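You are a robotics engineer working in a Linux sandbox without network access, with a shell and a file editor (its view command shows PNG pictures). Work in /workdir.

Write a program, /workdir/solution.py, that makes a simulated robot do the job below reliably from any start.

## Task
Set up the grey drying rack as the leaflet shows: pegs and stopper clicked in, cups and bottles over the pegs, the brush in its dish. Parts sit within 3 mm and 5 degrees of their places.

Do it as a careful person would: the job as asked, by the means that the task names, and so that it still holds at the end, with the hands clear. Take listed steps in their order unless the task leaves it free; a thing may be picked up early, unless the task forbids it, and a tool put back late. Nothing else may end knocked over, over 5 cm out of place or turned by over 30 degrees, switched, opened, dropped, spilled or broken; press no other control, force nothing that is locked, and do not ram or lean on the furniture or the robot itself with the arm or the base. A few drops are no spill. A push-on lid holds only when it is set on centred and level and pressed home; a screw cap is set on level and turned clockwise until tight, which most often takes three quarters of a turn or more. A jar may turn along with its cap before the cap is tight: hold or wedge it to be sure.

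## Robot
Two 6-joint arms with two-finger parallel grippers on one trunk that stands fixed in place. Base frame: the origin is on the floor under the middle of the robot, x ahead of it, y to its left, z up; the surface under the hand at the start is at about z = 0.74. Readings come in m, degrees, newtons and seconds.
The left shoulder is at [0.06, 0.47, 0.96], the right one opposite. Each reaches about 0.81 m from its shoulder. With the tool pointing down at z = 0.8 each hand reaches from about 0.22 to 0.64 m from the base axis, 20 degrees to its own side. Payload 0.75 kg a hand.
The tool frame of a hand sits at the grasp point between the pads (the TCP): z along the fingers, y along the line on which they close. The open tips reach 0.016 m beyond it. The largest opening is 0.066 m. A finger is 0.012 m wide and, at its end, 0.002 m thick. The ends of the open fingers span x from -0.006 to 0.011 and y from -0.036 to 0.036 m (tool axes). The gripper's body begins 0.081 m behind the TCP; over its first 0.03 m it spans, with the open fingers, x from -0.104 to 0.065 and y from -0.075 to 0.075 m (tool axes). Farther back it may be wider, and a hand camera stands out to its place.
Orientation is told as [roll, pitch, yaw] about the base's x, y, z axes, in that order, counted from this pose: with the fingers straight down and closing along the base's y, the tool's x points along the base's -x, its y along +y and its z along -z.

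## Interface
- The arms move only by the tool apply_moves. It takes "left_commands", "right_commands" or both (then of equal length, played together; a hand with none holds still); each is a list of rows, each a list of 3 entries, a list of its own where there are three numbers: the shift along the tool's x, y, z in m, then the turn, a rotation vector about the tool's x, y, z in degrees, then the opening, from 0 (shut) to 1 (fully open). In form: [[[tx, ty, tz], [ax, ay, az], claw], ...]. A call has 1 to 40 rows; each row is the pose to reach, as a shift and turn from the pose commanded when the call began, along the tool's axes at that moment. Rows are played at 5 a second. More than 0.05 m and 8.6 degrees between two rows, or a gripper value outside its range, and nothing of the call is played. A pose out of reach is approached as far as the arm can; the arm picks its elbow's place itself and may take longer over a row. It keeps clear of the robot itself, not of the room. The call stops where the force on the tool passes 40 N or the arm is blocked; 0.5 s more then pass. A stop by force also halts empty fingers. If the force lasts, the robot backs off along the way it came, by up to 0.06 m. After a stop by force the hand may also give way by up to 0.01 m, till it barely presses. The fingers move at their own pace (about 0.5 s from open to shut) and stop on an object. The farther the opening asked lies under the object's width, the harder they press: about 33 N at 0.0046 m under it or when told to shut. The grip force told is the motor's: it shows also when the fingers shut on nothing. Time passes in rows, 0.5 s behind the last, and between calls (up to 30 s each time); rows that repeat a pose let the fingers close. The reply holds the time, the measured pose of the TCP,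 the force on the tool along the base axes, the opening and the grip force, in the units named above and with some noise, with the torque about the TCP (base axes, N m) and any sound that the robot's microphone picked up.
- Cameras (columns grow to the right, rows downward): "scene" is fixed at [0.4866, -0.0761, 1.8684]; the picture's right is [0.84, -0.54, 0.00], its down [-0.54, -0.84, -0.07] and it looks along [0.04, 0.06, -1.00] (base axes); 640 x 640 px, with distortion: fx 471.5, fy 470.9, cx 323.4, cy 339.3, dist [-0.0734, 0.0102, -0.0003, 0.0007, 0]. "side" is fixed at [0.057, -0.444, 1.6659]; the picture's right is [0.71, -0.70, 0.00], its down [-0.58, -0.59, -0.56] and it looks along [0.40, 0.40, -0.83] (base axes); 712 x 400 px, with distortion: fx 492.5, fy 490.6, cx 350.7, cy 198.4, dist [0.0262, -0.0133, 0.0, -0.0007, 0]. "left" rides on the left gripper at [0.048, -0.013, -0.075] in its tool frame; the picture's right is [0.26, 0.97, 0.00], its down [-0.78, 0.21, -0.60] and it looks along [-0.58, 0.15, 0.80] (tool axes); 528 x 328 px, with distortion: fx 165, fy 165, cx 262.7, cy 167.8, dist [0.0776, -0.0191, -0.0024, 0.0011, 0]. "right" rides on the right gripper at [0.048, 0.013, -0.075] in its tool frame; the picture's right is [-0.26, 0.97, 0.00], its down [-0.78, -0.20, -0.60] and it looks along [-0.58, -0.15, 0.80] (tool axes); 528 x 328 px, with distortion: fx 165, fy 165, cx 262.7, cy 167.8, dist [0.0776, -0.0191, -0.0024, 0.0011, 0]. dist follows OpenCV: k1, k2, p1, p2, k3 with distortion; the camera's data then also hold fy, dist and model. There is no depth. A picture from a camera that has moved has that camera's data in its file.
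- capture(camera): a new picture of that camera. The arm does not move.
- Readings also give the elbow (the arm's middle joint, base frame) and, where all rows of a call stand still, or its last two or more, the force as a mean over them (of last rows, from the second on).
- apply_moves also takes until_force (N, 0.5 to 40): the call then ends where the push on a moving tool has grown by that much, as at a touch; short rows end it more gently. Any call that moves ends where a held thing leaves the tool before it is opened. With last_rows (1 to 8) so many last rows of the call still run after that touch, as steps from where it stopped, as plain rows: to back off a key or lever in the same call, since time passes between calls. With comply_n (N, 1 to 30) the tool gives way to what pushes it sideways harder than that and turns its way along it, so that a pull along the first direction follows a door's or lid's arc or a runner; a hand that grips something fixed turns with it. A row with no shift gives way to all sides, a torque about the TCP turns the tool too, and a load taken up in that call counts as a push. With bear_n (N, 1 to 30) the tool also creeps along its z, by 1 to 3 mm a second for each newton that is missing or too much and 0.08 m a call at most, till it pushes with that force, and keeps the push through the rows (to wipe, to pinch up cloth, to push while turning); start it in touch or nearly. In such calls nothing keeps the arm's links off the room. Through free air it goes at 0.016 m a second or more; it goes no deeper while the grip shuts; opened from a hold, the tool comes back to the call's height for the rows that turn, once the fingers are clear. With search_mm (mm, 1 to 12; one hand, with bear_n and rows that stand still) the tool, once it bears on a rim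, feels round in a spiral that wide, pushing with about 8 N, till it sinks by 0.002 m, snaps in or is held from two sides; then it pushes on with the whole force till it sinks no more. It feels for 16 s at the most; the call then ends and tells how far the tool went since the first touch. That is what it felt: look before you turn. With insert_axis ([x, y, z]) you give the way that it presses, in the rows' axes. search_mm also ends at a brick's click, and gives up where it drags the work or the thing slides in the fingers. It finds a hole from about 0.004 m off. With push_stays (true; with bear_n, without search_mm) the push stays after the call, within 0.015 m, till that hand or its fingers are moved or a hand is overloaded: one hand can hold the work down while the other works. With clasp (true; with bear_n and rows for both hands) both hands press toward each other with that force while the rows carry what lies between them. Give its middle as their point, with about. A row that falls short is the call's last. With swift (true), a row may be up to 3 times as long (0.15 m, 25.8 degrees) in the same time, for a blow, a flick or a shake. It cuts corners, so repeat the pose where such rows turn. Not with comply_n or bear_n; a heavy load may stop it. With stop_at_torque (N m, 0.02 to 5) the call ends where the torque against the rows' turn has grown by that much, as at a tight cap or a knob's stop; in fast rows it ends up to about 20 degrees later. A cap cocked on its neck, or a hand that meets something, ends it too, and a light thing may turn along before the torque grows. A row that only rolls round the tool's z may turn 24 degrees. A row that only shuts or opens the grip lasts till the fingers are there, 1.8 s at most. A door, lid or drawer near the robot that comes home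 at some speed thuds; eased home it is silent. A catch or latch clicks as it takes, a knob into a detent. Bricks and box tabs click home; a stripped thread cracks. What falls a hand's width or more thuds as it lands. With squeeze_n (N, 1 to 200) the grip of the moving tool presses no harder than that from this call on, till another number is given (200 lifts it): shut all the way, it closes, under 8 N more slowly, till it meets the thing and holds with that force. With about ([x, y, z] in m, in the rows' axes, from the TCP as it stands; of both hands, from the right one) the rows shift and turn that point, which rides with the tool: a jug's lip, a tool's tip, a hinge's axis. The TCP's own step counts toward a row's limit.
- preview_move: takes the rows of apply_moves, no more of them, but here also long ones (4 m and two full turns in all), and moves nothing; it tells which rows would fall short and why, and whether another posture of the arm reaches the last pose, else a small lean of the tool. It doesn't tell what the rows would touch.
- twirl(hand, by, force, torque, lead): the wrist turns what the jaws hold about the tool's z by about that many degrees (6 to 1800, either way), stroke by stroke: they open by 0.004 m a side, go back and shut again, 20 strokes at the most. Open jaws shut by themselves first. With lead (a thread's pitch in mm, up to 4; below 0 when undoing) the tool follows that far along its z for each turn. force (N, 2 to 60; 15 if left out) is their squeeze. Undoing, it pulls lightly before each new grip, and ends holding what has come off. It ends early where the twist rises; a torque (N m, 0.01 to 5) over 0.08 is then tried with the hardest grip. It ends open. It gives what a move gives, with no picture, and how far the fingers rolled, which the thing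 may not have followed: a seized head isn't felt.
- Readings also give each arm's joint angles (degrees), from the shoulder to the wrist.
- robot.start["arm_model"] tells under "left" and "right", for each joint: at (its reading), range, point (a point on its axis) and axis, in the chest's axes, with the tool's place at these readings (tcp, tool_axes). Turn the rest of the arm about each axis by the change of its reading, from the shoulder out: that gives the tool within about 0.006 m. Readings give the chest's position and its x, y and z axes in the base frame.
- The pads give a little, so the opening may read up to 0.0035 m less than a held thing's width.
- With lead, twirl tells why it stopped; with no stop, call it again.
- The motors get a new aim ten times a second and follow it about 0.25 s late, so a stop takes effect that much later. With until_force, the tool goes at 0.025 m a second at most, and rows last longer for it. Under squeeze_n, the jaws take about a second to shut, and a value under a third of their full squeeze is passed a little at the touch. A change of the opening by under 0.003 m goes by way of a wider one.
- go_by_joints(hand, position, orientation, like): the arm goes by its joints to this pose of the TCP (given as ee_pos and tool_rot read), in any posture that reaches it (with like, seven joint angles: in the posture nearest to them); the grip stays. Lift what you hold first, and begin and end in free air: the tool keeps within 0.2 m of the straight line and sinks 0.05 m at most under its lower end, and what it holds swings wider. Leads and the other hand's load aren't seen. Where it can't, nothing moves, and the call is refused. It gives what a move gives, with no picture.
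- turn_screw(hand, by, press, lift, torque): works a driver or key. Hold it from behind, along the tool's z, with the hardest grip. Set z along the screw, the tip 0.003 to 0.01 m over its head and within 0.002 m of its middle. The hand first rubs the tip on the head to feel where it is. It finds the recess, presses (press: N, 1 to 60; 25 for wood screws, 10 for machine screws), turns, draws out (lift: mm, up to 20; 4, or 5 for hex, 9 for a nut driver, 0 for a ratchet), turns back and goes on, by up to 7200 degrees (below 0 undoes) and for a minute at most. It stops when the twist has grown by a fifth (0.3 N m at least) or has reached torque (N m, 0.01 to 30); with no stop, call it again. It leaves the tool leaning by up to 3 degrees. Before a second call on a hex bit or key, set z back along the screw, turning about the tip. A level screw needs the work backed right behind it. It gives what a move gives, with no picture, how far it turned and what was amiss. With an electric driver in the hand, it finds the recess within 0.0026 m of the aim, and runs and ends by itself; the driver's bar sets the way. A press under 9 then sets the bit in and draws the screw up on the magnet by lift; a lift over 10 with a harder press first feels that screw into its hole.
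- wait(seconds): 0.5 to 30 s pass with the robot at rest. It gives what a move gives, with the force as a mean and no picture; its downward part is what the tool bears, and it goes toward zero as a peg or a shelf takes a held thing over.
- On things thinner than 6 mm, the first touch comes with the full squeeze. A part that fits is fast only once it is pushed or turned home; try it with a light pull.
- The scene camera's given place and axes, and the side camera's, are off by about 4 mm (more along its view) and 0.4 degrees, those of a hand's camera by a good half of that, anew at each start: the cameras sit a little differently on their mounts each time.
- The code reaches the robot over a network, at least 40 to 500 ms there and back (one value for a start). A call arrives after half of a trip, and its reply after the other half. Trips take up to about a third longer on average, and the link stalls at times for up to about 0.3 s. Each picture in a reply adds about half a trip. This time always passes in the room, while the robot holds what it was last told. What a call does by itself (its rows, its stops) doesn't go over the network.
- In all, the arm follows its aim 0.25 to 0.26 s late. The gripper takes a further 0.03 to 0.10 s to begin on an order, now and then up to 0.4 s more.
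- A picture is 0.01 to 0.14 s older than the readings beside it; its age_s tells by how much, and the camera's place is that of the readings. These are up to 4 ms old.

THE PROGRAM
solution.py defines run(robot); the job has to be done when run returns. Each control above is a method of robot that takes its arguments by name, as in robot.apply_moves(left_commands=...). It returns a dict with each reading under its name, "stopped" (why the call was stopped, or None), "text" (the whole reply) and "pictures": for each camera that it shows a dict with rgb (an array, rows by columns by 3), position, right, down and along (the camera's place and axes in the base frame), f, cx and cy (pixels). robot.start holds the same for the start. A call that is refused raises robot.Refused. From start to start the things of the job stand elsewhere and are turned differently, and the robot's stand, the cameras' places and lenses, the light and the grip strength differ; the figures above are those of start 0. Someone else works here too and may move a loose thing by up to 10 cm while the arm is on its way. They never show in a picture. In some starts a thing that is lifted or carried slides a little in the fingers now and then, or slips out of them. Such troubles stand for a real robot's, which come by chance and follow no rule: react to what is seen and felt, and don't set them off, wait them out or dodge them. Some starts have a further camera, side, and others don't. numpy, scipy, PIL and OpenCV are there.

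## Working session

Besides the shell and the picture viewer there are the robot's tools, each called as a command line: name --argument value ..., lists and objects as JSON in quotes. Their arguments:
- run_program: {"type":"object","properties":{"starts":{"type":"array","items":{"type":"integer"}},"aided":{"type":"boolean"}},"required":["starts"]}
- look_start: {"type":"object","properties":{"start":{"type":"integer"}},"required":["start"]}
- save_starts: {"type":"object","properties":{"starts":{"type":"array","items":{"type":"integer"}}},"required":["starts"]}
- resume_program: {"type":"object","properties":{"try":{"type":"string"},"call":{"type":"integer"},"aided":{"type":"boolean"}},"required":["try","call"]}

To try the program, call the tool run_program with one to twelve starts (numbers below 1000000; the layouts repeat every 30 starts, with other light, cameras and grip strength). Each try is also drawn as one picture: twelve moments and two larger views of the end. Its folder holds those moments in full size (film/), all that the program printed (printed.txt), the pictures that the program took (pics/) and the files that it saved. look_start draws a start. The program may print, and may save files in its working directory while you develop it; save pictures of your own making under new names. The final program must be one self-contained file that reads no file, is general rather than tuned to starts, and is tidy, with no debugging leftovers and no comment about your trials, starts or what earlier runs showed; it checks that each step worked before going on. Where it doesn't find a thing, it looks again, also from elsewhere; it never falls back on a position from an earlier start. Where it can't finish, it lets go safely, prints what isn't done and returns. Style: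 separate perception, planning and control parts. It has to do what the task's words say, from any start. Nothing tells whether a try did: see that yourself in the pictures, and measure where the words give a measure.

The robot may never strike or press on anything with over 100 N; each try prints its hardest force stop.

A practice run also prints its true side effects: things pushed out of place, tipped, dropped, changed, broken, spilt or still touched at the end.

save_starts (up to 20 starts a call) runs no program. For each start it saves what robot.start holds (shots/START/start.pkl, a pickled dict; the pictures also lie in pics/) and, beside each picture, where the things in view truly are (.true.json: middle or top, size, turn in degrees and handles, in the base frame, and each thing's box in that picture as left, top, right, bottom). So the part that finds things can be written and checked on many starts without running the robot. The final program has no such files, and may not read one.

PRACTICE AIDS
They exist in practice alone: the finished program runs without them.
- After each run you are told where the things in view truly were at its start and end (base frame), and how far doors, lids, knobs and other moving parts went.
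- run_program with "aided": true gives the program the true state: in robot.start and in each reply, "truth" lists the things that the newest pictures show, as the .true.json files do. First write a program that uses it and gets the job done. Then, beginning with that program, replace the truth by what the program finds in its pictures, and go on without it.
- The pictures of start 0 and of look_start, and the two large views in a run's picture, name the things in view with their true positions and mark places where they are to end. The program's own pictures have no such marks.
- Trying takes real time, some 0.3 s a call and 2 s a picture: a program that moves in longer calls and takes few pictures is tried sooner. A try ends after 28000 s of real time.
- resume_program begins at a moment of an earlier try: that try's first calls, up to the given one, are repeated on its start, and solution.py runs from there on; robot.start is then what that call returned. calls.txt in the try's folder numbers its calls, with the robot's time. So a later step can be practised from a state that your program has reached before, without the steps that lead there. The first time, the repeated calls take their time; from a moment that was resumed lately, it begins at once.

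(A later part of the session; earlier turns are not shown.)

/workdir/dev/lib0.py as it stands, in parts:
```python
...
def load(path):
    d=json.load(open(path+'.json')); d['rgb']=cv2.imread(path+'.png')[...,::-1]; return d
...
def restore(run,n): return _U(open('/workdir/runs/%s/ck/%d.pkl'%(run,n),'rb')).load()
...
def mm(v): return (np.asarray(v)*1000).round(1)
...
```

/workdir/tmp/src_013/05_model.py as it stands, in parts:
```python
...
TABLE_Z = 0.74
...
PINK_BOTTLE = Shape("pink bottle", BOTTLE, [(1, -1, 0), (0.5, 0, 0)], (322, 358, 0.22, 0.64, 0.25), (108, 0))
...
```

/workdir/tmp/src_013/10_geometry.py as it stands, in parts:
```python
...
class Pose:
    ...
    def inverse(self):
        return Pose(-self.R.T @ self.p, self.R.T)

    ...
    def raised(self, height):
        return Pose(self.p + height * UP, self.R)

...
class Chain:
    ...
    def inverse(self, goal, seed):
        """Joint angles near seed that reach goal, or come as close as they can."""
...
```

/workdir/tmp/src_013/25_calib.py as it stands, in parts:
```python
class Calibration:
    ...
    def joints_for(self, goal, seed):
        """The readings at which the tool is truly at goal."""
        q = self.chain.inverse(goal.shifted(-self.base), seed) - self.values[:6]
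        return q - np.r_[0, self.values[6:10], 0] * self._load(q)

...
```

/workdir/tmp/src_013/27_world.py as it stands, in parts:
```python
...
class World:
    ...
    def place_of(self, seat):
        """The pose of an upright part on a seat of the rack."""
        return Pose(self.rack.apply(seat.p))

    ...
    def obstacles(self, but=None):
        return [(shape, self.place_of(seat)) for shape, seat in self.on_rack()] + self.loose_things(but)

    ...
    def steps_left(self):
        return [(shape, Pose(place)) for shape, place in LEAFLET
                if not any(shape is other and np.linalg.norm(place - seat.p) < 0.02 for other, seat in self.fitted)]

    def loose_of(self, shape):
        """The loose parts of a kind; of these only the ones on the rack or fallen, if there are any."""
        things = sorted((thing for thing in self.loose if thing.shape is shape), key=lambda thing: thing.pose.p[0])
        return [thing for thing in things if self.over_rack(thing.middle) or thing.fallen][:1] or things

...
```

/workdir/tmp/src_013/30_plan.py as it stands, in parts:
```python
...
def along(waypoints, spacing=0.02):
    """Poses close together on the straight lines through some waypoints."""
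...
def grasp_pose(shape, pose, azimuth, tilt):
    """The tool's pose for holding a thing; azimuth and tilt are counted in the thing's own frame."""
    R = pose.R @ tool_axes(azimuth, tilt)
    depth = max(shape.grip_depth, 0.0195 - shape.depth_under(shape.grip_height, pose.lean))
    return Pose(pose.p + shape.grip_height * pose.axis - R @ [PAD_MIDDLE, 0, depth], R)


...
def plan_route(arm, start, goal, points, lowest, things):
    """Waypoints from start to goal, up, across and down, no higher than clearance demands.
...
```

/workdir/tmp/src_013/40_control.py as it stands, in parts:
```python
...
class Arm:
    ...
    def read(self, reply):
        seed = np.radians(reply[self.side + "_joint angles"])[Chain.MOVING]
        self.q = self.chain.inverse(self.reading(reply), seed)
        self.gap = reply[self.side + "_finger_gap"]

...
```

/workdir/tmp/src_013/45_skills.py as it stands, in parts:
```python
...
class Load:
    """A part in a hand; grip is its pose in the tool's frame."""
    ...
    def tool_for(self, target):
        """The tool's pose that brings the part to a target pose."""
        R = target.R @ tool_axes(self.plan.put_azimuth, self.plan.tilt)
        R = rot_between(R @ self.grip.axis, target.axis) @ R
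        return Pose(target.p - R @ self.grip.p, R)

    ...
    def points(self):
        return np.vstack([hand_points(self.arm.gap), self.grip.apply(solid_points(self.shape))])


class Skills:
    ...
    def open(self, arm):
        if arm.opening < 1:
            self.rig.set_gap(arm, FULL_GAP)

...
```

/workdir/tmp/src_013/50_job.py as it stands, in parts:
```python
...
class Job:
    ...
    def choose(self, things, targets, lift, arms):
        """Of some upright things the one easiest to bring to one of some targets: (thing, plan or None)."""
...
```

View /workdir/runs/013_start19/film.png

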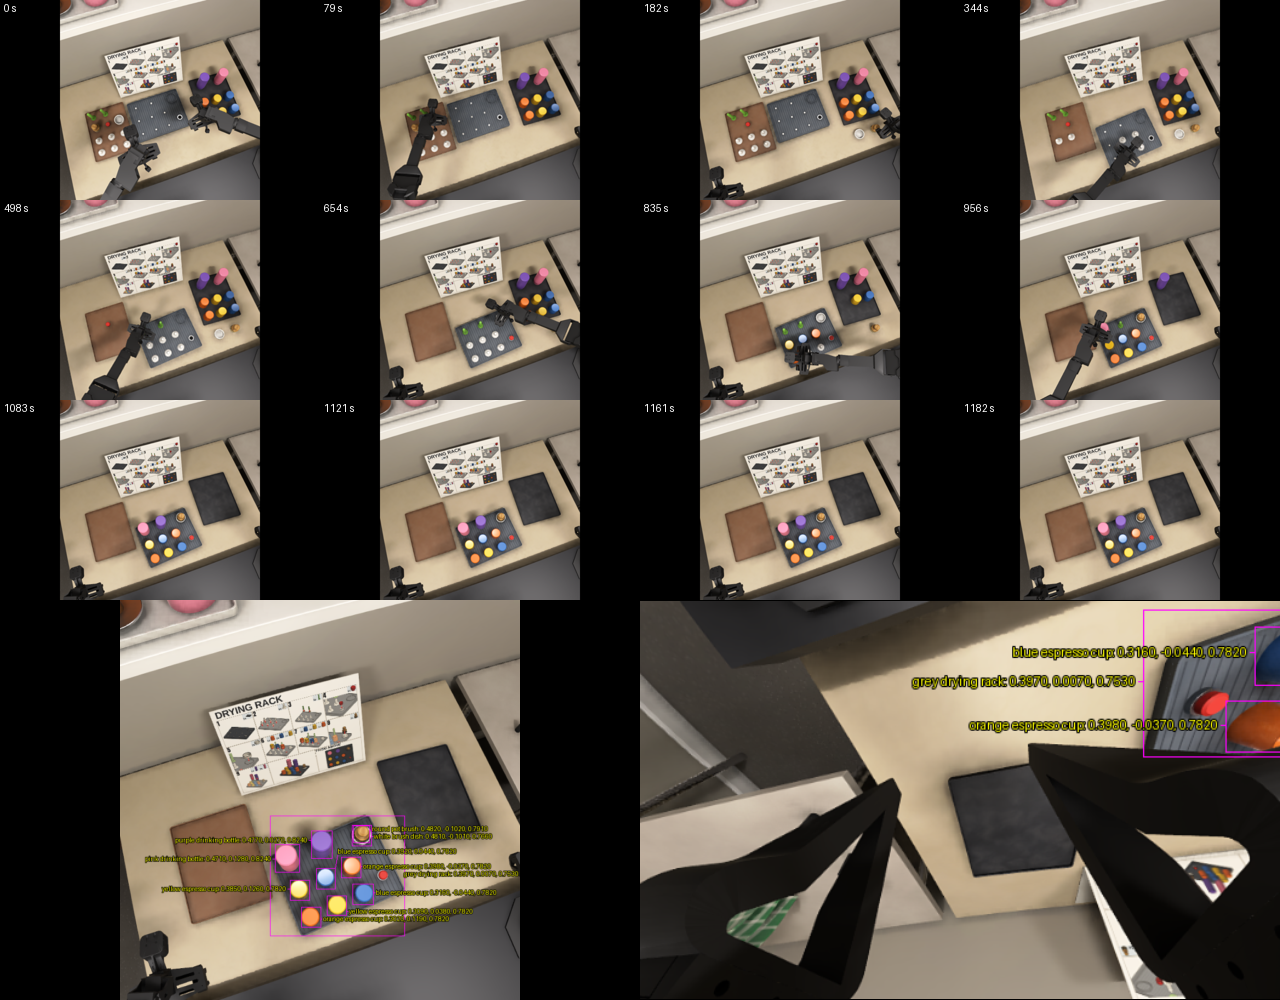

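```bash
cd /workdir && grep -hE "draw|pinched" runs/013_start1[5689]/log.txt | cut -c1-150; grep -hE " push " runs/012_start3/log.txt | cut -c1-170; cat shots/0/pics/000_scene.true.json | head -c 900
```

```text
 125  248.0 pinched [ 0.4 -0.5 -0.7] [ 0.  -0.2 -0.1] [7.4, -6.8, 0.6] 3.8
 126  253.4 draw [31.8 12.1  0.2] [-0.1 -1.1  2.6] [16.3, -10.8, -6.6] 3.8
 127  256.2 draw [-6.8 -3.9  0.4] [ 0.  -0.4  3.8] [6.9, -2.0, -4.0] 3.8
 128  258.1 draw [-6.6 -3.8  0.4] [-0.3  0.1  3.7] [9.8, -12.9, -6.6] 3.8
 129  259.7 draw [-6.8 -3.5  0.4] [-0.4  0.3  3.6] [10.5, -18.2, -9.1] 3.8
 130  261.3 draw [-6.7 -3.   0.1] [-0.4  0.4  3.3] [7.4, -13.4, -9.3] 3.8
 120  229.2 pinched [-1.5 -0.8  0.2] [-0.2 -0.1 -0. ] [-9.7, 10.8, -2.2] 3.7
 121  234.4 draw [30.5 12.4 -0.7] [ 0.  -0.9  1.9] [15.9, -10.9, -8.4] 4.0
 122  237.2 draw [-1.3  0.  -0.5] [ 0.3 -0.4  3.6] [6.5, 2.1, -6.6] 4.0
 121  194.6 pinched [-0.1 -1.3  0.7] [-0.  -0.  -0.1] [-5.5, 7.2, 0.0] 3.8
 122  199.2 draw [31.6 10.5  0.8] [ 0.  -1.2  2.2] [14.9, -11.8, -7.1] 3.8
 123  201.7 draw [5.4 0.4 1.1] [-0.2 -0.9  3.6] [16.1, -14.8, -7.0] 3.8
 124  203.7 draw [0.1 0.8 1. ] [-0.1 -1.   3.5] [14.5, -12.8, -7.4] 3.8
 113  197.1 pinched [-2.1 -2.   0.1] [0.1 0.2 0.3] [3.6, -3.0, 2.8] 3.9
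 114  202.1 draw [30.6 12.4 -0.2] [-0.2 -0.6  3.5] [16.6, -14.6, -8.7] 3.9
 115  204.7 draw [ 3.4  0.3 -0.3] [ 0.1 -0.5  4.2] [4.9, 1.5, -3.9] 3.9
 636 1081.3 push left [0. 0. 0.] [-3.1  2.7 -3.6] [0.4 0.5 2.5] [2.4, -5.4, -3.2]
 636 1081.3 push right [0. 0. 0.] [-8.2 -1.5 -3.6] [-0.3  0.2  0.3] [0.2, -2.1, 2.6]
 637 1082.3 push left [ 2.2 -1.9  2.5] [-31.9   0.7  -3.2] [0.4 0.5 2.5] [-6.0, 10.6, 0.7]
 637 1082.3 push right [5.7 1.  2.6] [-35.1  -2.9  -3.8] [-0.3  0.2  0.3] [-1.6, -2.6, 3.2]
 638 1083.2 push left [24.5 -2.4  4.7] [-60.8  -1.   -3. ] [0.6 0.5 2.4] [-9.0, 13.8, 8.6]
 638 1083.2 push right [30.3  3.1  5.2] [-61.8  -4.4  -4. ] [-0.4  0.2  0.3] [-0.8, -1.9, 3.4]
 639 1084.2 push left [60.  -1.7  6.9] [-89.8  -2.6  -3. ] [0.9 0.7 2.6] [-12.4, 16.5, 18.3]
 639 1084.2 push right [60.   6.1  8. ] [-88.4  -6.   -4.3] [-0.4  0.2  0.3] [-0.2, -1.0, 3.5]
 640 1085.2 push left [60.   0.1  9. ] [-118.7   -4.2   -2.9] [1.3 1.1 2.5] [-14.4, 21.4, 24.7]
 640 1085.2 push right [60.  10.3 10. ] [-115.3   -7.7   -4.5] [-0.5  0.2  0.2] [-0.9, -4.1, 2.4]
 641 1086.5 push left [60.   3.1 10. ] [-147.8   -6.4   -3.3] [1.2 1.1 2.7] [-0.3, 1.5, 0.3]
 641 1086.5 push right [60.  15.7 10. ] [-142.7   -9.1   -4.5] [-0.4  0.5  0.3] [-1.5, 0.1, 0.2]
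 643 1097.0 push left [60.   7.6 10. ] [45.7 12.5  8.6] [1.4 2.2 4.9] [-2.9, 3.1, 2.0]
 643 1097.0 push right [60.  22.1 10. ] [48.7 14.5  5.8] [-1.9  1.6 -0.2] [-0.8, -0.9, 1.1]
 657 1129.7 push left [0. 0. 0.] [ 1.2  2.8 -0.8] [0.2 0.4 1.1] [-13.4, 13.8, 3.4]
 657 1129.7 push right [0. 0. 0.] [-0.9  0.  -0.3] [0.  0.1 0.4] [-9.2, -8.6, 3.7]
 658 1131.9 push left [-0.9 -2.   0.6] [ 1.7  1.4 -2.8] [ 0.1 -0.1  0.7] [9.9, -9.7, -7.8]
 658 1131.9 push right [ 0.7 -0.   0.2] [ 0.3 -0.1 -3.3] [-0.2  0.   0.4] [11.3, 10.9, -6.6]
 659 1134.0 push left [-2.1 -2.9  2.5] [ 0.8 -0.1 -1.3] [ 0.1 -0.   0.6] [8.0, -8.8, -7.0]
 659 1134.0 push right [0.4 0.1 2.5] [ 1.4 -0.8 -0.8] [-0.2  0.3  0.3] [10.9, 9.6, -6.7]
 660 1135.3 push left [-2.6 -2.8  3.5] [0.2 0.2 0.1] [ 0.1 -0.   0.6] [13.1, -12.6, -8.1]
 660 1135.3 push right [-0.5  0.6  3.1] [ 0.7 -0.7  0. ] [-0.2  0.1  0.1] [10.1, 9.7, -6.9]
 674 1168.1 push left [0. 0. 0.] [ 0.7  2.4 -1.7] [0.2 0.1 1.3] [-12.5, 14.2, 2.9]
 674 1168.1 push right [0. 0. 0.] [-1.6 -0.5 -1.6] [-0.1  0.   0.4] [-11.0, -12.8, 3.3]
 675 1170.2 push left [-0.5 -1.7  1.2] [ 2.8  0.7 -2.3] [0.  0.2 0.5] [14.2, -14.3, -6.2]
 675 1170.2 push right [1.1 0.4 1.1] [ 0.8 -0.7 -2.8] [-0.1  0.2  0.5] [11.5, 11.6, -6.3]
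 676 1172.4 push left [-2.4 -2.2  2.8] [ 0.8  0.2 -0.4] [ 0.2 -0.   0.5] [12.9, -13.7, -7.3]
 676 1172.4 push right [0.5 0.9 3.1] [ 2.  -1.1 -1.2] [-0.2  0.   0.4] [10.4, 10.6, -7.5]
 677 1173.8 push left [-3.  -2.4  3.1] [-0.7  0.2 -0.1] [ 0.1 -0.1  0.5] [13.0, -13.6, -7.2]
 677 1173.8 push right [-0.9  1.6  3.9] [-0.9 -0.4 -0.9] [-0.2  0.2  0. ] [6.3, 7.7, -7.7]
 691 1206.7 push left [0. 0. 0.] [ 0.5  2.3 -2.2] [0.2 0.4 1. ] [-14.2, 14.2, 3.5]
 691 1206.7 push right [0. 0. 0.] [-1.8 -0.9 -2.3] [0.  0.1 0.4] [-10.5, -10.4, 4.3]
 692 1208.7 push left [-0.3 -1.6  1.6] [ 3.4  0.9 -1.6] [ 0.3 -0.1  0.8] [14.5, -13.9, -6.8]
 692 1208.7 push right [1.3 0.6 1.6] [ 1.4 -1.9 -3. ] [-0.3  0.2  0.1] [12.4, 10.8, -7.2]
 693 1210.8 push left [-2.7 -2.2  2.7] [ 1.   0.8 -0.3] [ 0.  -0.1  0.8] [10.4, -10.5, -7.7]
 693 1210.8 push right [0.3 2.  3.7] [1.1 0.1 0.1] [-0.3  0.1  0.1] [10.9, 10.1, -7.4]
 694 1212.2 push left [-3.4 -2.7  2.9] [-0.2  0.1 -0.1] [ 0.1 -0.1  0.4] [4.4, -3.2, -6.5]
 694 1212.2 push right [-0.5  1.9  3.7] [-0.4 -0.7  0.6] [-0.3  0.1  0.1] [9.7, 9.9, -6.6]
 708 1244.8 push left [0. 0. 0.] [ 0.6  3.5 -2. ] [0.  0.1 1. ] [-13.4, 13.8, 4.0]
 708 1244.8 push right [0. 0. 0.] [-1.2  0.1 -0.9] [-0.  -0.1  0.5] [-11.9, -11.4, 4.7]
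 709 1247.0 push left [-0.4 -2.5  1.4] [ 2.6  0.  -2.3] [0.2 0.1 0.3] [13.8, -14.7, -7.7]
 709 1247.0 push right [ 0.8 -0.   0.6] [ 0.7 -1.4 -3.2] [ 0.1 -0.   0.3] [11.8, 10.7, -6.2]
 710 1249.1 push left [-2.2 -2.5  3. ] [ 0.9  1.  -0.5] [0.3 0.1 0.5] [13.1, -13.6, -5.5]
 710 1249.1 push right [0.3 1.  2.8] [ 1.5 -1.2 -0.9] [-0.2  0.2 -0.1] [10.1, 10.5, -6.6]
 711 1250.4 push left [-2.8 -3.2  3.4] [-0.5  0.3 -0.6] [0.2 0.1 0.4] [10.5, -10.9, -7.1]
 711 1250.4 push right [-0.7  1.8  3.4] [-1.  -0.6 -0.5] [-0.2  0.2  0. ] [4.8, 4.3, -7.9]
 725 1283.2 push left [0. 0. 0.] [ 0.9  2.7 -1.3] [0.  0.1 1. ] [-14.8, 14.2, 4.7]
 725 1283.2 push right [0. 0. 0.] [-1.6 -0.6 -1.2] [0.  0.  0.3] [-11.0, -10.4, 3.4]
 726 1285.3 push left [-0.6 -1.9  0.9] [ 2.9  0.9 -2.9] [-0.1 -0.1  0.6] [14.6, -14.9, -7.7]
 726 1285.3 push right [1.1 0.4 0.8] [ 0.5  0.2 -3. ] [-0.2  0.   0.4] [11.5, 10.6, -6.3]
 727 1287.5 push left [-2.6 -2.5  2.9] [ 0.2 -0.1 -0.3] [ 0.1 -0.   0.5] [11.9, -13.8, -6.4]
 727 1287.5 push right [0.7 0.3 3. ] [ 1.3 -1.5 -0.4] [-0.3  0.4  0.4] [10.3, 10.8, -6.9]
 728 1289.0 push left [-2.7 -2.4  3.1] [-0.5  0.6 -0.2] [ 0.1 -0.   0.6] [10.1, -10.3, -6.6]
 728 1289.0 push right [-0.2  1.3  3.3] [ 0.9 -0.7  0.3] [-0.1  0.2  0.4] [8.7, 10.3, -6.8]
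{"time_s": 0.0, "things": [{"name": "grey drying rack", "centre": [0.534, 0.021, 0.753], "size": [0.33, 0.254, 0.026], "yaw": -90.0, "tilt": 0, "foot_top_z": [0.74, 0.766], "box": [237, 240, 399, 411]}, {"name": "yellow espresso cup", "centre": [0.463, -0.351, 0.772], "size": [0.056, 0.056, 0.057], "yaw": -88.0, "tilt": 0, "foot_top_z": [0.744, 0.801], "box": [365, 462, 391, 490]}, {"name": "blue espresso cup", "centre": [0.467, -0.434, 0.772], "size": [0.056, 0.056, 0.057], "yaw": -88.0, "tilt": 0, "foot_top_z": [0.744, 0.801], "box": [386, 490, 413, 520]}, {"name": "orange espresso cup", "centre": [0.46, -0.268, 0.772], "size": [0.056, 0.056, 0.057], "yaw": -88.0, "tilt": 0, "foot_top_z": [0.744, 0.801], "box": [345, 435, 370, 459]}, {"name": "orange espresso cup", "centre": [0.546, -0.265, 0.772], "size": [0.056, 0.056, 0.057], "yaw": -88.0, "tilt": 0, "foot_top_z": [0.744, 0.801], "b
```

```bash
cd /workdir && for s in 15 16 19; do echo == $s; grep -E "RESULT|PLAN (orange|yellow|blue)" runs/013_start$s/log.txt | sed 's/\[ */[/g; s/  */ /g' | awk '{$2=""; print}' | cut -c1-80 | paste - - ; done
```

```text
== 15
401  RESULT dish [-0.4 -0.2 -0.1] lean 0.1	402  PLAN yellow cup [416.1 -344.5 744. ] right 30 64 62 cost 1.6
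419  RESULT yellow cup [-0. -0.5 -0.3] lean 0.0	420  PLAN blue cup [418.9 -428.1 744. ] right 20 7 58 cost 0.0
436  RESULT blue cup [-0.8 0.3 -0.4] lean 0.1	437  PLAN orange cup [414.7 -262.1 744. ] right 20 30 53 cost 0.0
453  RESULT orange cup [-1.1 -0.4 -0.4] lean 0.0	454  PLAN orange cup [501. -260. 744.] right 25 55 69 cost 0.6
473  RESULT orange cup [-0.5 0.1 -0.3] lean 0.0	474  PLAN yellow cup [503. -343.1 744. ] right 15 46 65 cost 0.6
492  RESULT yellow cup [-0.2 0.6 -0.3] lean 0.2	493  PLAN blue cup [504.9 -425.9 744. ] right 20 6 60 cost 0.0
510  RESULT blue cup [-0.6 -0.1 -0.2] lean 0.0	531  RESULT brush [0.9 1.6 0. ] lean 0.0
544  RESULT brush [1.6 0.4 0. ] lean 0.0	565  RESULT pink bottle [-0.9 0.2 -0.1] lean 0.0
585  RESULT purple bottle [-0.8 -0.6 -0.3] lean 0.1	589  RESULT yellow cup [0.2 -1.2 -0.4] lean 0.0
592  RESULT blue cup [-0.3 0.1 -0.3] lean 0.1	594  RESULT orange cup [-0.5 -0.5 -0.4] lean 0.0
597  RESULT orange cup [0.3 -0.7 -0.3] lean 0.0	600  RESULT yellow cup [0.8 0.6 -0.2] lean 0.1
602  RESULT blue cup [-0.5 -0.1 -0.2] lean 0.0	604  RESULT brush [2.4 0.4 0.1] lean 0.0
618  RESULT brush [0.6 -0.5 0. ] lean 0.0	621  RESULT pink bottle [-0.4 0.1 -0. ] lean 0.0
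623  RESULT purple bottle [-0.5 -0.6 -0.2] lean 0.0	
== 16
396  RESULT dish [-0. 0.3 0. ] lean 0.1	397  PLAN yellow cup [469.6 -348.2 744. ] right 30 62 62 cost 1.7
414  RESULT yellow cup [0.6 -1.1 -0.3] lean 0.1	415  PLAN blue cup [467.7 -431.4 744. ] right 20 5 58 cost 0.0
432  RESULT blue cup [-0.4 -0.3 -0.4] lean 0.1	433  PLAN orange cup [472. -265.4 744. ] right 20 26 53 cost 0.0
448  RESULT orange cup [-0.7 -0.5 -0.4] lean 0.1	449  PLAN orange cup [557.7 -268.4 744. ] right 25 52 68 cost 0.6
466  RESULT orange cup [-1. -1. -0.2] lean 0.0	467  PLAN yellow cup [555.4 -351. 744. ] right 15 44 64 cost 0.6
484  RESULT yellow cup [-0.2 -0.6 -0.2] lean 0.1	485  PLAN blue cup [552.8 -433.4 744. ] right 20 4 60 cost 0.0
508  RESULT blue cup [0.1 -0.9 -0.2] lean 0.0	530  RESULT brush [0.9 -0.8 -0. ] lean 0.0
552  RESULT pink bottle [-0.8 -1.7 -0.1] lean 0.0	567  RESULT pink bottle [1. -1.5 -0.2] lean 0.0
586  RESULT purple bottle [-1.4 -1.3 -0.2] lean 0.0	599  RESULT purple bottle [-0. -0.8 -0.1] lean 0.0
603  RESULT yellow cup [1.1 -1.8 -0.3] lean 0.1	606  RESULT blue cup [0.3 -0.5 -0.3] lean 0.0
608  RESULT orange cup [0.1 -0.5 -0.4] lean 0.0	611  RESULT orange cup [-0.7 -2. -0.4] lean 0.0
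614  RESULT yellow cup [0.6 -0.5 -0.2] lean 0.1	616  RESULT blue cup [0.4 -0.9 -0.2] lean 0.1
618  RESULT brush [1.6 -0.9 -0. ] lean 0.0	621  RESULT pink bottle [1.7 -1.6 -0. ] lean 0.0
624  RESULT purple bottle [0.3 -0.7 -0.2] lean 0.0	
== 19
415  RESULT dish [-0.1 0.5 -0. ] lean 0.0	416  PLAN yellow cup [428.1 -349.7 744. ] right 30 48 62 cost 1.9
432  RESULT yellow cup [-0.5 -0.1 -0.3] lean 0.3	433  PLAN blue cup [423.9 -432.5 744. ] right 20 6 57 cost 0.0
449  RESULT blue cup [-0. -0.2 -0.3] lean 0.2	450  PLAN orange cup [432.7 -267.3 744. ] right 20 29 52 cost 0.0
466  RESULT orange cup [-0.4 -0.1 -0.4] lean 0.2	467  PLAN orange cup [518.7 -272.1 744. ] right 25 53 68 cost 0.7
506  PLAN orange cup [433.8 -267. 743. ] right 25 29 68 cost 0.2	525  RESULT orange cup [-1. -0.4 -0.3] lean 0.2
526  PLAN yellow cup [513.7 -354.9 744. ] right 15 44 64 cost 0.5	543  RESULT yellow cup [-0.8 0.1 -0.3] lean 0.1
544  PLAN blue cup [509.3 -437.3 744. ] right 20 4 59 cost 0.0	559  RESULT blue cup [-0.4 0.1 -0.3] lean 0.1
576  RESULT brush [0.2 -0.6 0. ] lean 0.0	594  RESULT pink bottle [1.1 -0.1 -0.2] lean 0.0
616  RESULT purple bottle [-0.3 -1.1 -0.3] lean 0.0	620  RESULT yellow cup [-0.3 -1. -0.3] lean 0.0
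623  RESULT blue cup [0.6 -0.5 -0.3] lean 0.1	625  RESULT orange cup [0.2 -0.1 -0.4] lean 0.1
628  RESULT orange cup [-1. -1.5 -0.3] lean 0.0	631  RESULT yellow cup [0. 0.2 -0.3] lean 0.1
633  RESULT blue cup [-0.4 -0. -0.3] lean 0.1	635  RESULT brush [0.9 -0.7 0. ] lean 0.0
638  RESULT pink bottle [1.4 -0.1 -0.1] lean 0.0	640  RESULT purple bottle [0. -1.2 -0.3] lean 0.0
```

```bash
cd /workdir && f(){ sed 's/\[ */[/g; s/  */ /g' | cut -c1-${1:-170}; }; echo == 14; grep -A32 "PLAN brush" runs/013_start14/log.txt | tail -n 42 | f; echo == 17; grep -A14 "FAULT (" runs/013_start17/log.txt | f; echo == 23; grep -A14 "FAULT (" runs/013_start23/log.txt | f;  echo == 25; grep -A14 "FAULT (" runs/013_start25/log.txt | f
```

```text
== 14
 109 185.1 take brush [0.3 0.3 -0.2] [-0. -0. 0.] 0.77 111
 110 186.2 at grasp [-0.9 -0.4 -0.6] [-0.1 -0. 0.1]
 111 187.9 gap 30.4 expected 31.5 [0.4 1.1 -0.3] [0. -0.3 0.1]
 113 191.4 reply apply_moves stopped in row 9 (right hand): the held thing left the tool; the commanded pose is now the measured one ['stopped in row 9 (right hand): the 
 113 191.4 TROUBLE the right arm has stopped (stopped in row 9 (right hand): the held thing left the tool; the commanded pose is now the measured one)
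 117 199.7 rack located [(array([525.3, 14.8, 753.5]), -2.2, 0.88), (array([525.3, 14.8, 753.5]), -2.2, 0.88)]
 118 199.7 PLAN brush [208.6 56. 740. ] right 25 164 28 cost 1.9
 120 210.8 take brush [-0.1 -4.7 -0.7] [0. -0. 0.] 0.19 24
 120 210.8 or [243.1 28.2 766.1] lean 102 to 140 rating 0.72 support 0.84
 123 223.9 take brush [0.5 1.9 0.2] [-0. 0.3 1. ] 0.72 71
 123 223.9 or [212.9 52.8 740.3] lean 0 to 0 rating -1.00 support 0.18
 125 227.2 take brush [0.7 0.8 0.1] [-0.6 -0.4 1.1] 0.68 61
 125 227.2 or [213.2 60.1 739.6] lean 0 to 0 rating -1.00 support 0.17
 125 227.2 TROUBLE there is no way to move the brush
 128 242.4 rack located [(array([525.3, 14.8, 753.5]), -2.3, 0.87), (array([525.3, 14.8, 753.5]), -2.3, 0.87)]
 129 242.4 PLAN brush [209.5 56. 740. ] right -5 -1 -12 cost 2.4
 131 250.9 take brush [1.6 -4.6 -0.1] [0. -0. -0.] 0.29 28
 131 250.9 or [211. 44.2 744.1] lean 20 to 105 rating 0.11 support 0.56
 134 262.4 take brush [2.3 2.5 0. ] [-0.4 1.8 -0.7] 0.25 22
 134 262.4 or [244.1 29.3 763.4] lean 97 to 140 rating 0.48 support 0.79
 136 265.7 take brush [-0.6 -1.1 -0.3] [-2.7 -3.1 0.9] 0.74 77
 136 265.7 or [242.7 27.7 761.8] lean 100 to 140 rating 0.45 support 0.64
 136 265.7 TROUBLE there is no way to move the brush
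 139 281.0 rack located [(array([525.3, 14.8, 753.5]), -2.2, 0.88), (array([525.3, 14.8, 753.5]), -2.2, 0.88)]
 140 281.0 PLAN brush [209.7 56.2 740. ] right 25 164 58 cost 0.7
 142 292.4 take brush [4.1 -4.5 -0.3] [0. 0. 0.] 0.22 29
 142 292.4 or [243.3 28.5 766.5] lean 102 to 141 rating 0.74 support 0.85
 145 305.4 take brush [-0.2 1. -0.1] [-0.2 -0.5 -0.6] 0.69 62
 145 305.4 or [207.6 50.3 739.7] lean 0 to 0 rating -1.00 support 0.14
 147 308.8 take brush [0.7 0.7 0.1] [-0.6 -0.1 1.5] 0.67 62
 147 308.8 or [214.9 52.8 740.3] lean 0 to 0 rating -1.00 support 0.29
 147 308.8 TROUBLE there is no way to move the brush
 150 322.3 rack located [(array([525.3, 14.8, 753.5]), -2.2, 0.87), (array([525.3, 14.8, 753.5]), -2.2, 0.87)]
 151 322.3 PLAN brush [209.8 56.4 740. ] right -5 -1 -42 cost 1.6
 153 330.4 take brush [1.4 -5. 0. ] [0. -0. -0.] 0.26 25
 153 330.4 or [212. 44.6 743.8] lean 20 to 107 rating 0.09 support 0.48
 156 342.6 take brush [0. 5.3 -0.1] [2.1 1.7 -0.4] 0.28 26
 156 342.6 or [242.8 27.7 762.3] lean 98 to 139 rating 0.45 support 0.79
 158 345.9 take brush [0.5 0.8 2.5] [-1. -1. 0.4] 0.88 103
 158 345.9 or [243.7 29.5 766.1] lean 101 to 141 rating 0.56 support 0.90
 158 345.9 TROUBLE there is no way to move the brush
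 161 363.8 rack located [(array([525.3, 14.8, 753.5]), -2.2, 0.87), (array([525.3, 14.8, 753.5]), -2.2, 0.86)]
== 17
 156 258.6 FAULT ('short peg', 1, 'tumble') [267. 415.4 774.4] lean 64 to 54
 161 266.2 FAULT truth [('short white peg', [0.285, 0.451, 0.753], 106)]
 162 271.5 TROUBLE the short peg is not in the hand
 166 279.3 rack located [(array([389.6, 3.1, 753.4]), 4.8, 0.87), (array([389.6, 3.1, 753.4]), 4.8, 0.88)]
 169 286.3 take short peg [0.6 1.4 -3.3] [-1.5 -3.5 -4.6] 0.99 82
 169 286.3 or [275.5 430.2 756.2] lean 106 to 60 rating 0.54 support 0.99
 171 289.6 take short peg [-0.2 -0.6 -0.4] [-0.5 -0. -1. ] 0.94 84
 171 289.6 or [274.7 429.9 756.8] lean 107 to 59 rating 0.46 support 0.94
 171 289.6 TROUBLE there is no way to move the short peg
 174 296.9 rack located [(array([389.6, 3.1, 753.4]), 4.8, 0.87), (array([389.6, 3.1, 753.4]), 4.8, 0.87)]
 177 303.8 take short peg [1. 1.3 -2.8] [-2.6 -5.4 -3.9] 0.94 73
 177 303.8 or [276.3 430.7 755.7] lean 106 to 60 rating 0.67 support 0.95
 179 307.0 take short peg [-0. -0.9 -0.3] [-0.1 0.1 0.2] 0.96 82
 179 307.0 or [276.2 429.9 755.4] lean 106 to 60 rating 0.60 support 0.96
 179 307.0 TROUBLE there is no way to move the short peg
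== 23
 314 520.8 FAULT ('tall peg', 1, 'mid') [594.2 334.1 789.2] lean 0 to -66
 319 529.8 FAULT truth [('short white peg', [0.3, 0.034, 0.777], 3)]
 320 534.6 TROUBLE the tall peg is not in the hand
 324 541.7 rack located [(array([388.5, 2.4, 753.6]), 4.1, 0.92), (array([388.5, 2.3, 753.6]), 4.1, 0.92)]
 327 548.9 take tall peg [-1.8 -1.6 -1.5] [0.7 0.4 0.3] 0.98 100
 327 548.9 or [575.9 349.8 759.9] lean 97 to 118 rating 1.04 support 0.97
 329 552.5 take tall peg [0. 1. -0.6] [3.1 1.8 0.9] 0.88 90
 329 552.5 or [576.2 351.1 759. ] lean 92 to 120 rating 0.92 support 0.87
 329 552.5 CARRY tall peg [576.3 350.9 758.7] lean 92 to 119 left 95 0 0 [271.9 317.4 756.8] lean 96 cost 9.3
 331 562.7 take tall peg [1.1 -2.5 -0.7] [-2.1 -1.2 -0.7] 0.94 136
 335 568.9 take tall peg [0.1 -0.3 0.4] [-0.2 -0.1 0. ] 0.88 166
 337 571.6 at grasp [-0. -1.3 -0.2] [-0.2 -0.1 -0.1]
 338 572.9 gap 15.5 expected 15.9 [-0.1 -1.2 -0.1] [-0.2 0. -0.1]
 341 582.2 held [1.8 -1.4 -0.2] [0.2 0.2 0.2] 0.98 104 gap 15.5
 343 585.6 set down [-0.7 -0.3 0.6] [0.1 0.1 -0.2] [-5.1, 1.6, 2.6]
== 25
 136 278.8 FAULT ('short peg', 0, 'tumble') [418.4 313. 775.3] lean 65 to -56
 141 288.4 FAULT truth [('short white peg', [0.434, 0.283, 0.757], 106)]
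 142 294.4 TROUBLE the short peg is not in the hand
 146 302.9 rack located [(array([388. , 3.9, 753.4]), 4.6, 0.89), (array([387.9, 3.9, 753.4]), 4.6, 0.89)]
 149 311.6 take short peg [1.8 0.5 -2.7] [2.1 1.4 0.3] 0.99 79
 149 311.6 or [424.5 299.3 761.1] lean 106 to -52 rating 0.66 support 0.99
 151 315.5 take short peg [-0.9 -0.8 -0.4] [0.2 0.1 0.3] 1.00 74
 151 315.5 or [423.2 298.7 761.3] lean 106 to -52 rating 0.58 support 1.00
 151 315.5 TROUBLE there is no way to move the short peg
 154 324.4 rack located [(array([388. , 3.9, 753.4]), 4.7, 0.89), (array([388. , 3.9, 753.4]), 4.6, 0.89)]
 157 333.6 take short peg [1.9 1.4 -2.6] [3.3 1.7 0.7] 1.00 79
 157 333.6 or [424.7 300.3 761.1] lean 106 to -52 rating 0.66 support 1.00
 159 337.6 take short peg [-0.1 -1.3 -0.4] [0.4 0.3 0.2] 1.00 76
 159 337.6 or [424.2 298.9 761.3] lean 106 to -52 rating 0.68 support 1.00
 159 337.6 TROUBLE there is no way to move the short peg
```

```bash
cd /workdir && f(){ sed 's/\[ */[/g; s/  */ /g' | cut -c1-${1:-200}; }; echo == 23; grep -A34 "343  585.6 set down" runs/013_start23/log.txt | f 130; echo == 20; grep -A22 "FAULT ('brush" runs/013_start20/log.txt | f 260; echo == 21; grep -A8 "PLAN pink" runs/013_start21/log.txt | head -12| f 260; grep -m3 "short by" runs/013_start21/log.txt | f 300; echo == 22; grep -B6 -m1 "short by" runs/013_start22/log.txt | f 300
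```

```text
== 23
 343 585.6 set down [-0.7 -0.3 0.6] [0.1 0.1 -0.2] [-5.1, 1.6, 2.6]
 344 586.9 released [-0.5 -0.2 0.6] [-0. 0.1 -0.4]
 347 591.4 take tall peg [-0.3 0.6 -2.3] [-0.7 -0.4 -0.4] 0.99 99
 347 591.4 or [271.9 317.9 753.3] lean 95 to -36 rating 0.87 support 1.00
 349 594.9 take tall peg [-0.5 -1.1 -0.2] [-0.1 -0.1 -0. ] 1.00 107
 349 594.9 or [271.6 317. 753.2] lean 95 to -36 rating 0.98 support 1.00
 349 594.9 TROUBLE there is no way to move the tall peg
 352 603.4 rack located [(array([388.5, 2.4, 753.6]), 4.1, 0.92), (array([388.5, 2.3, 753.6]), 4.1, 0.92)]
 355 609.6 take tall peg [-2.2 1. -2.6] [2.9 6.2 2.8] 1.00 103
 355 609.6 or [272.4 318.7 753.2] lean 94 to -36 rating 0.96 support 1.00
 357 613.2 take tall peg [-0.4 -0.2 -0.6] [-0.1 -0.1 -0. ] 1.00 94
 357 613.2 or [271.5 318.3 753.9] lean 95 to -36 rating 0.84 support 1.00
 357 613.2 TROUBLE there is no way to move the tall peg
 360 620.8 rack located [(array([388.5, 2.4, 753.6]), 4.1, 0.92), (array([388.5, 2.3, 753.6]), 4.1, 0.92)]
 363 628.4 take tall peg [-2.7 0.2 -2.4] [6.5 3.5 2.3] 1.00 99
 363 628.4 or [271.7 317.2 753. ] lean 95 to -36 rating 0.92 support 1.00
 365 632.0 take tall peg [-0.2 -1. -1. ] [-0.3 -0.5 0.2] 0.96 99
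 365 632.0 or [271.4 316.7 753.3] lean 94 to -36 rating 0.93 support 0.96
 365 632.0 TROUBLE there is no way to move the tall peg
 368 642.1 rack located [(array([388.5, 2.4, 753.5]), 4.1, 0.92), (array([388.5, 2.4, 753.6]), 4.1, 0.92)]
 371 648.5 take tall peg [-2.6 1. -2.5] [3.3 5.2 2.5] 0.92 95
 371 648.5 or [272. 318.9 753.4] lean 94 to -37 rating 0.91 support 0.95
 373 652.0 take tall peg [0.2 -0.7 -0.1] [0.3 0.4 0.4] 1.00 99
 373 652.0 or [272.1 318.4 753.5] lean 95 to -36 rating 0.88 support 1.00
 373 652.0 TROUBLE there is no way to move the tall peg
 376 658.8 rack located [(array([388.5, 2.4, 753.6]), 4.1, 0.92), (array([388.5, 2.3, 753.6]), 4.1, 0.92)]
 379 667.2 take tall peg [-2.5 -0.4 -3. ] [3.8 5.2 2.5] 0.99 103
 379 667.2 or [271.5 316.7 752.8] lean 94 to -36 rating 0.96 support 0.99
 381 670.8 take tall peg [0.1 -0.4 0.2] [-0.1 -0.2 0.1] 0.94 94
 381 670.8 or [272.7 317.7 755.9] lean 96 to -37 rating 0.91 support 0.94
 381 670.8 TROUBLE there is no way to move the tall peg
 384 681.7 rack located [(array([388.5, 2.4, 753.6]), 4.1, 0.92), (array([388.5, 2.3, 753.6]), 4.1, 0.92)]
== 20
 506 761.4 FAULT ('brush', 0, 'tumble') [411.6 -284.7 775.4] lean 54 to 146
 511 772.3 FAULT truth [('round pot brush', [0.37, -0.259, 0.764], 109), ('short white peg', [0.393, -0.041, 0.777], 3), ('short white peg', [0.312, -0.047, 0.777], 2), ('short white peg', [0.305, 0.035, 0.777], 3), ('short white peg', [0.381, 0.122, 0.777], 2
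 512 776.9 TROUBLE the brush is not in the hand
 516 783.7 rack located [(array([390. , 3.4, 753.5]), 4.8, 0.9), (array([390. , 3.4, 753.5]), 4.8, 0.9)]
 517 783.7 PLAN brush [357.7 -256.7 740. ] right 20 36 41 cost 0.0
 519 788.0 take brush [7.6 6.2 0.5] [0. 0. 0.] 0.15 17
 519 788.0 or [404.4 -260.4 764.6] lean 93 to 176 rating 0.48 support 0.64
 521 790.0 take brush [-1.8 -0.9 2.3] [-0.2 -3.9 -1.6] 0.87 97
 521 790.0 or [404. -260.3 764.3] lean 95 to 175 rating 0.55 support 0.81
 523 793.4 take brush [-0.8 -0.7 2.9] [-0.2 -3.7 -1.3] 0.94 106
 523 793.4 or [405.4 -264. 763.9] lean 93 to 170 rating 0.46 support 0.69
 523 793.4 CARRY brush [401.7 -262.7 771.4] lean 105 to 171 right -75 -180 165 [282.4 -374.5 762.7] lean 91 cost 10.3
 525 797.4 take brush [-1.9 0.1 3.6] [-0.4 -3.4 -0.3] 0.95 110
 530 804.5 take brush [-0.9 0.3 0.5] [-0.1 -0.6 0.1] 0.82 117
 532 806.6 at grasp [0.3 0.5 -0.2] [0.3 0.1 -0.2]
 533 807.8 gap 30.2 expected 31.5 [-0.7 0.4 -0.4] [-0.2 0.2 0. ]
 535 812.4 reply apply_moves None ["right hand out of reach, approached as far as the arm can: row 14 (row 14: the arm can't take that pose from this posture; short by 0.009 m and 6.0 degrees)"]
 535 812.4 TROUBLE the right arm has stopped (out of reach)
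 536 813.3 reply apply_moves None ["right hand out of reach, approached as far as the arm can: row 1 (row 1: the arm can't take that pose from this posture; short by 0.004 m and 1.0 degrees)"]
 536 813.3 TROUBLE in recovery the right arm has stopped (out of reach)
 538 820.1 held [0.2 0.7 -0.1] [0. 0.2 -1. ] 0.96 66 gap 30.2
 544 832.2 set down [1.5 1.7 0.4] [4.3 0.3 -1.4] [-0.1, 0.5, 3.6]
 545 833.4 released [-1.7 1.1 2.5] [4. 1.4 -1.7]
== 21
 531 959.6 PLAN pink bottle [633.5 -410.2 744. ] right 50 -24 56 cost 3.8
 533 965.8 take pink bottle [-2.1 4.4 -2.7] [-0. 0. -0.] 1.00 145
 538 975.2 take pink bottle [0.3 0.4 -0.4] [-0. 0. -0.] 0.90 153
 539 977.0 at grasp [-0.2 0. 0.3] [0.2 0.1 -0.1]
 540 979.0 gap 54.7 expected 56.7 [0.2 -0.1 0.4] [0.2 0.1 -0.1]
 542 983.0 reply apply_moves None ['right hand out of reach, approached as far as the arm can: row 8 (row 8: joint 6 at its end (1 is at the shoulder); short by 0.007 m and 3.0 degrees)']
 542 983.0 TROUBLE the right arm has stopped (out of reach)
 543 984.2 reply apply_moves None ['right hand out of reach, approached as far as the arm can: row 1 (row 1: joint 6 at its end (1 is at the shoulder); short by 0.004 m and 2.0 degrees)']
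 543 984.2 TROUBLE in recovery the right arm has stopped (out of reach)
--
 564 1022.1 PLAN pink bottle [607.3 -418.5 744. ] right 50 -25 56 cost 3.8
 565 1024.1 reply apply_moves None ['right hand out of reach, approached as far as the arm can: row 1 (row 1: joint 6 at its end (1 is at the shoulder); short by 0.007 m and 1.0 degrees)']
 542 983.0 reply apply_moves None ['right hand out of reach, approached as far as the arm can: row 8 (row 8: joint 6 at its end (1 is at the shoulder); short by 0.007 m and 3.0 degrees)']
 543 984.2 reply apply_moves None ['right hand out of reach, approached as far as the arm can: row 1 (row 1: joint 6 at its end (1 is at the shoulder); short by 0.004 m and 2.0 degrees)']
 544 985.3 reply apply_moves None ['right hand out of reach, approached as far as the arm can: row 1 (row 1: joint 6 at its end (1 is at the shoulder); short by 0.004 m and 2.0 degrees)']
== 22
 683 1125.2 rack seen [-0.2 0.8 0.2] [-0. -0. 0.2] 0.92 192
 683 1125.2 inspect purple bottle [0.3 0.1 -0.2] [0. -0. 0.] 0.99 | free [0.6 0.1 -0.3] [0.1 -0.3 0. ] 0.99
 683 1125.2 RESULT purple bottle [0. -0.1 -0.2] lean 0.0
 683 1125.2 CHECKPOINT 683 checked
 685 1130.5 TRUTH checked rack [384. 0.8] 3.7 | yel[-0.3 -0.4] blu[-0.6 -0.5] ora[1.1 -0.8] ora[-0.5 -1.1] yel[-0.7 -0.2] blu[-0.1 -1.4] pin[0.7 1.2] pur[0.1 -1. ] whi[-0.3 -0.8] rou[0.8 0.1]
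 687 1135.3 rack seen [0.3 0.4 -1.1] [-0. -0. -0.2] 0.89 437
 689 1138.9 reply apply_moves None ["left hand out of reach, approached as far as the arm can: row 1 (row 1: the arm would meet the robot's body; short by 0.003 m and 1.0 degrees)"]
```

```bash
cd /workdir && sed -n '539,545p' runs/013_start21/calls.txt | cut -c1-300; cat > tmp/rt.py <<'EOF'
exec(open('/workdir/dev/lib0.py').read())
job=restore('013_start21',530); w=job.world; arm=job.rig.right
print(np.degrees(arm.chain.limits).T)
thing=w.loose_of(PINK_BOTTLE)[0]; seat=w.steps_left()[0][1]
_,plan=job.choose([thing],[w.place_of(seat)],0.112,job.rig.arms)
g=grasp_pose(thing.shape,thing.pose,plan.take_azimuth,plan.tilt); load=Load(plan,thing.shape,g.inverse()@thing.pose); w.loose.remove(thing); arm.gap=.055
start=g.raised(0.02); goal=load.tool_for(plan.target).raised(0.112)
route=plan_route(arm,start,goal,load.points(),TABLE_Z+0.035,w.obstacles())
q=arm.chain.inverse(start,arm.chain.rest+[0.5,0,0,0,0,0]*np.array(1.0))
for p in along([start]+route,0.04):
    q=arm.calibration.joints_for(p,q); print(mm(p.p),np.degrees(q).round(0))
EOF
ls runs/013_start21/ck | tr '\n' ' '; python tmp/rt.py
```

```text
539 977.0 s apply_moves
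540 979.0 s apply_moves
541 980.4 s apply_moves
542 983.0 s apply_moves
543 984.2 s apply_moves
544 985.3 s apply_moves
545 986.4 s apply_moves
104.pkl 146.pkl 173.pkl 202.pkl 228.pkl 252.pkl 277.pkl 302.pkl 330.pkl 360.pkl 384.pkl 402.pkl 436.pkl 44.pkl 454.pkl 473.pkl 491.pkl 513.pkl 530.pkl [[-175. -104.    2. -175. -105. -175.]
 [ 175.   70.  178.  175.  126.  175.]]
PLAN pink bottle [ 633.5 -410.1  744. ] right 50 -24 56 cost 3.8
[ 635.  -410.7  910.4] [ 15.  29.  92. -62.  34.  90.]
[ 635.  -410.7  946.9] [ 15.  25.  90. -55.  37.  81.]
[ 635.  -410.7  983.4] [ 15.  23.  87. -49.  41.  74.]
[ 635.  -410.7 1019.9] [ 15.  21.  83. -44.  45.  67.]
[ 625.2 -380.9 1019.9] [ 18.  19.  85. -44.  43.  66.]
[ 615.5 -351.2 1019.9] [ 21.  18.  87. -44.  41.  65.]
[ 605.8 -321.4 1019.9] [ 24.  17.  88. -43.  40.  64.]
[ 596.  -291.6 1019.9] [ 27.  16.  89. -42.  39.  62.]
[ 586.3 -261.9 1019.9] [ 29.  16.  89. -41.  38.  60.]
[ 576.6 -232.1 1019.9] [ 32.  16.  89. -40.  36.  58.]
[ 566.8 -202.3 1019.9] [ 35.  17.  88. -38.  36.  55.]
[ 557.1 -172.6 1019.9] [ 37.  18.  87. -36.  35.  52.]
[ 547.4 -142.8 1019.9] [ 40.  19.  85. -34.  34.  49.]
[ 537.6 -113.  1019.9] [ 42.  20.  83. -31.  33.  45.]
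[ 527.9  -83.2 1019.9] [ 44.  22.  80. -27.  33.  40.]
[ 518.1  -53.5 1019.9] [ 46.  24.  77. -24.  33.  35.]
[ 508.4  -23.7 1019.9] [ 48.  27.  73. -20.  34.  30.]
[ 498.7    6.1 1019.9] [ 50.  30.  68. -15.  35.  24.]
[ 488.9   35.8 1019.9] [ 51.  33.  63. -11.  36.  18.]
[ 479.2   65.6 1019.9] [53. 37. 56. -7. 39. 13.]
[ 469.5   95.4 1019.9] [54. 42. 46. -2. 43.  7.]
[ 459.7  125.1 1019.9] [56. 49. 33.  1. 49.  3.]
[459.7 125.1 997.4] [56. 48. 39.  1. 44.  3.]
[459.7 125.1 974.9] [56. 48. 43.  1. 39.  3.]
```

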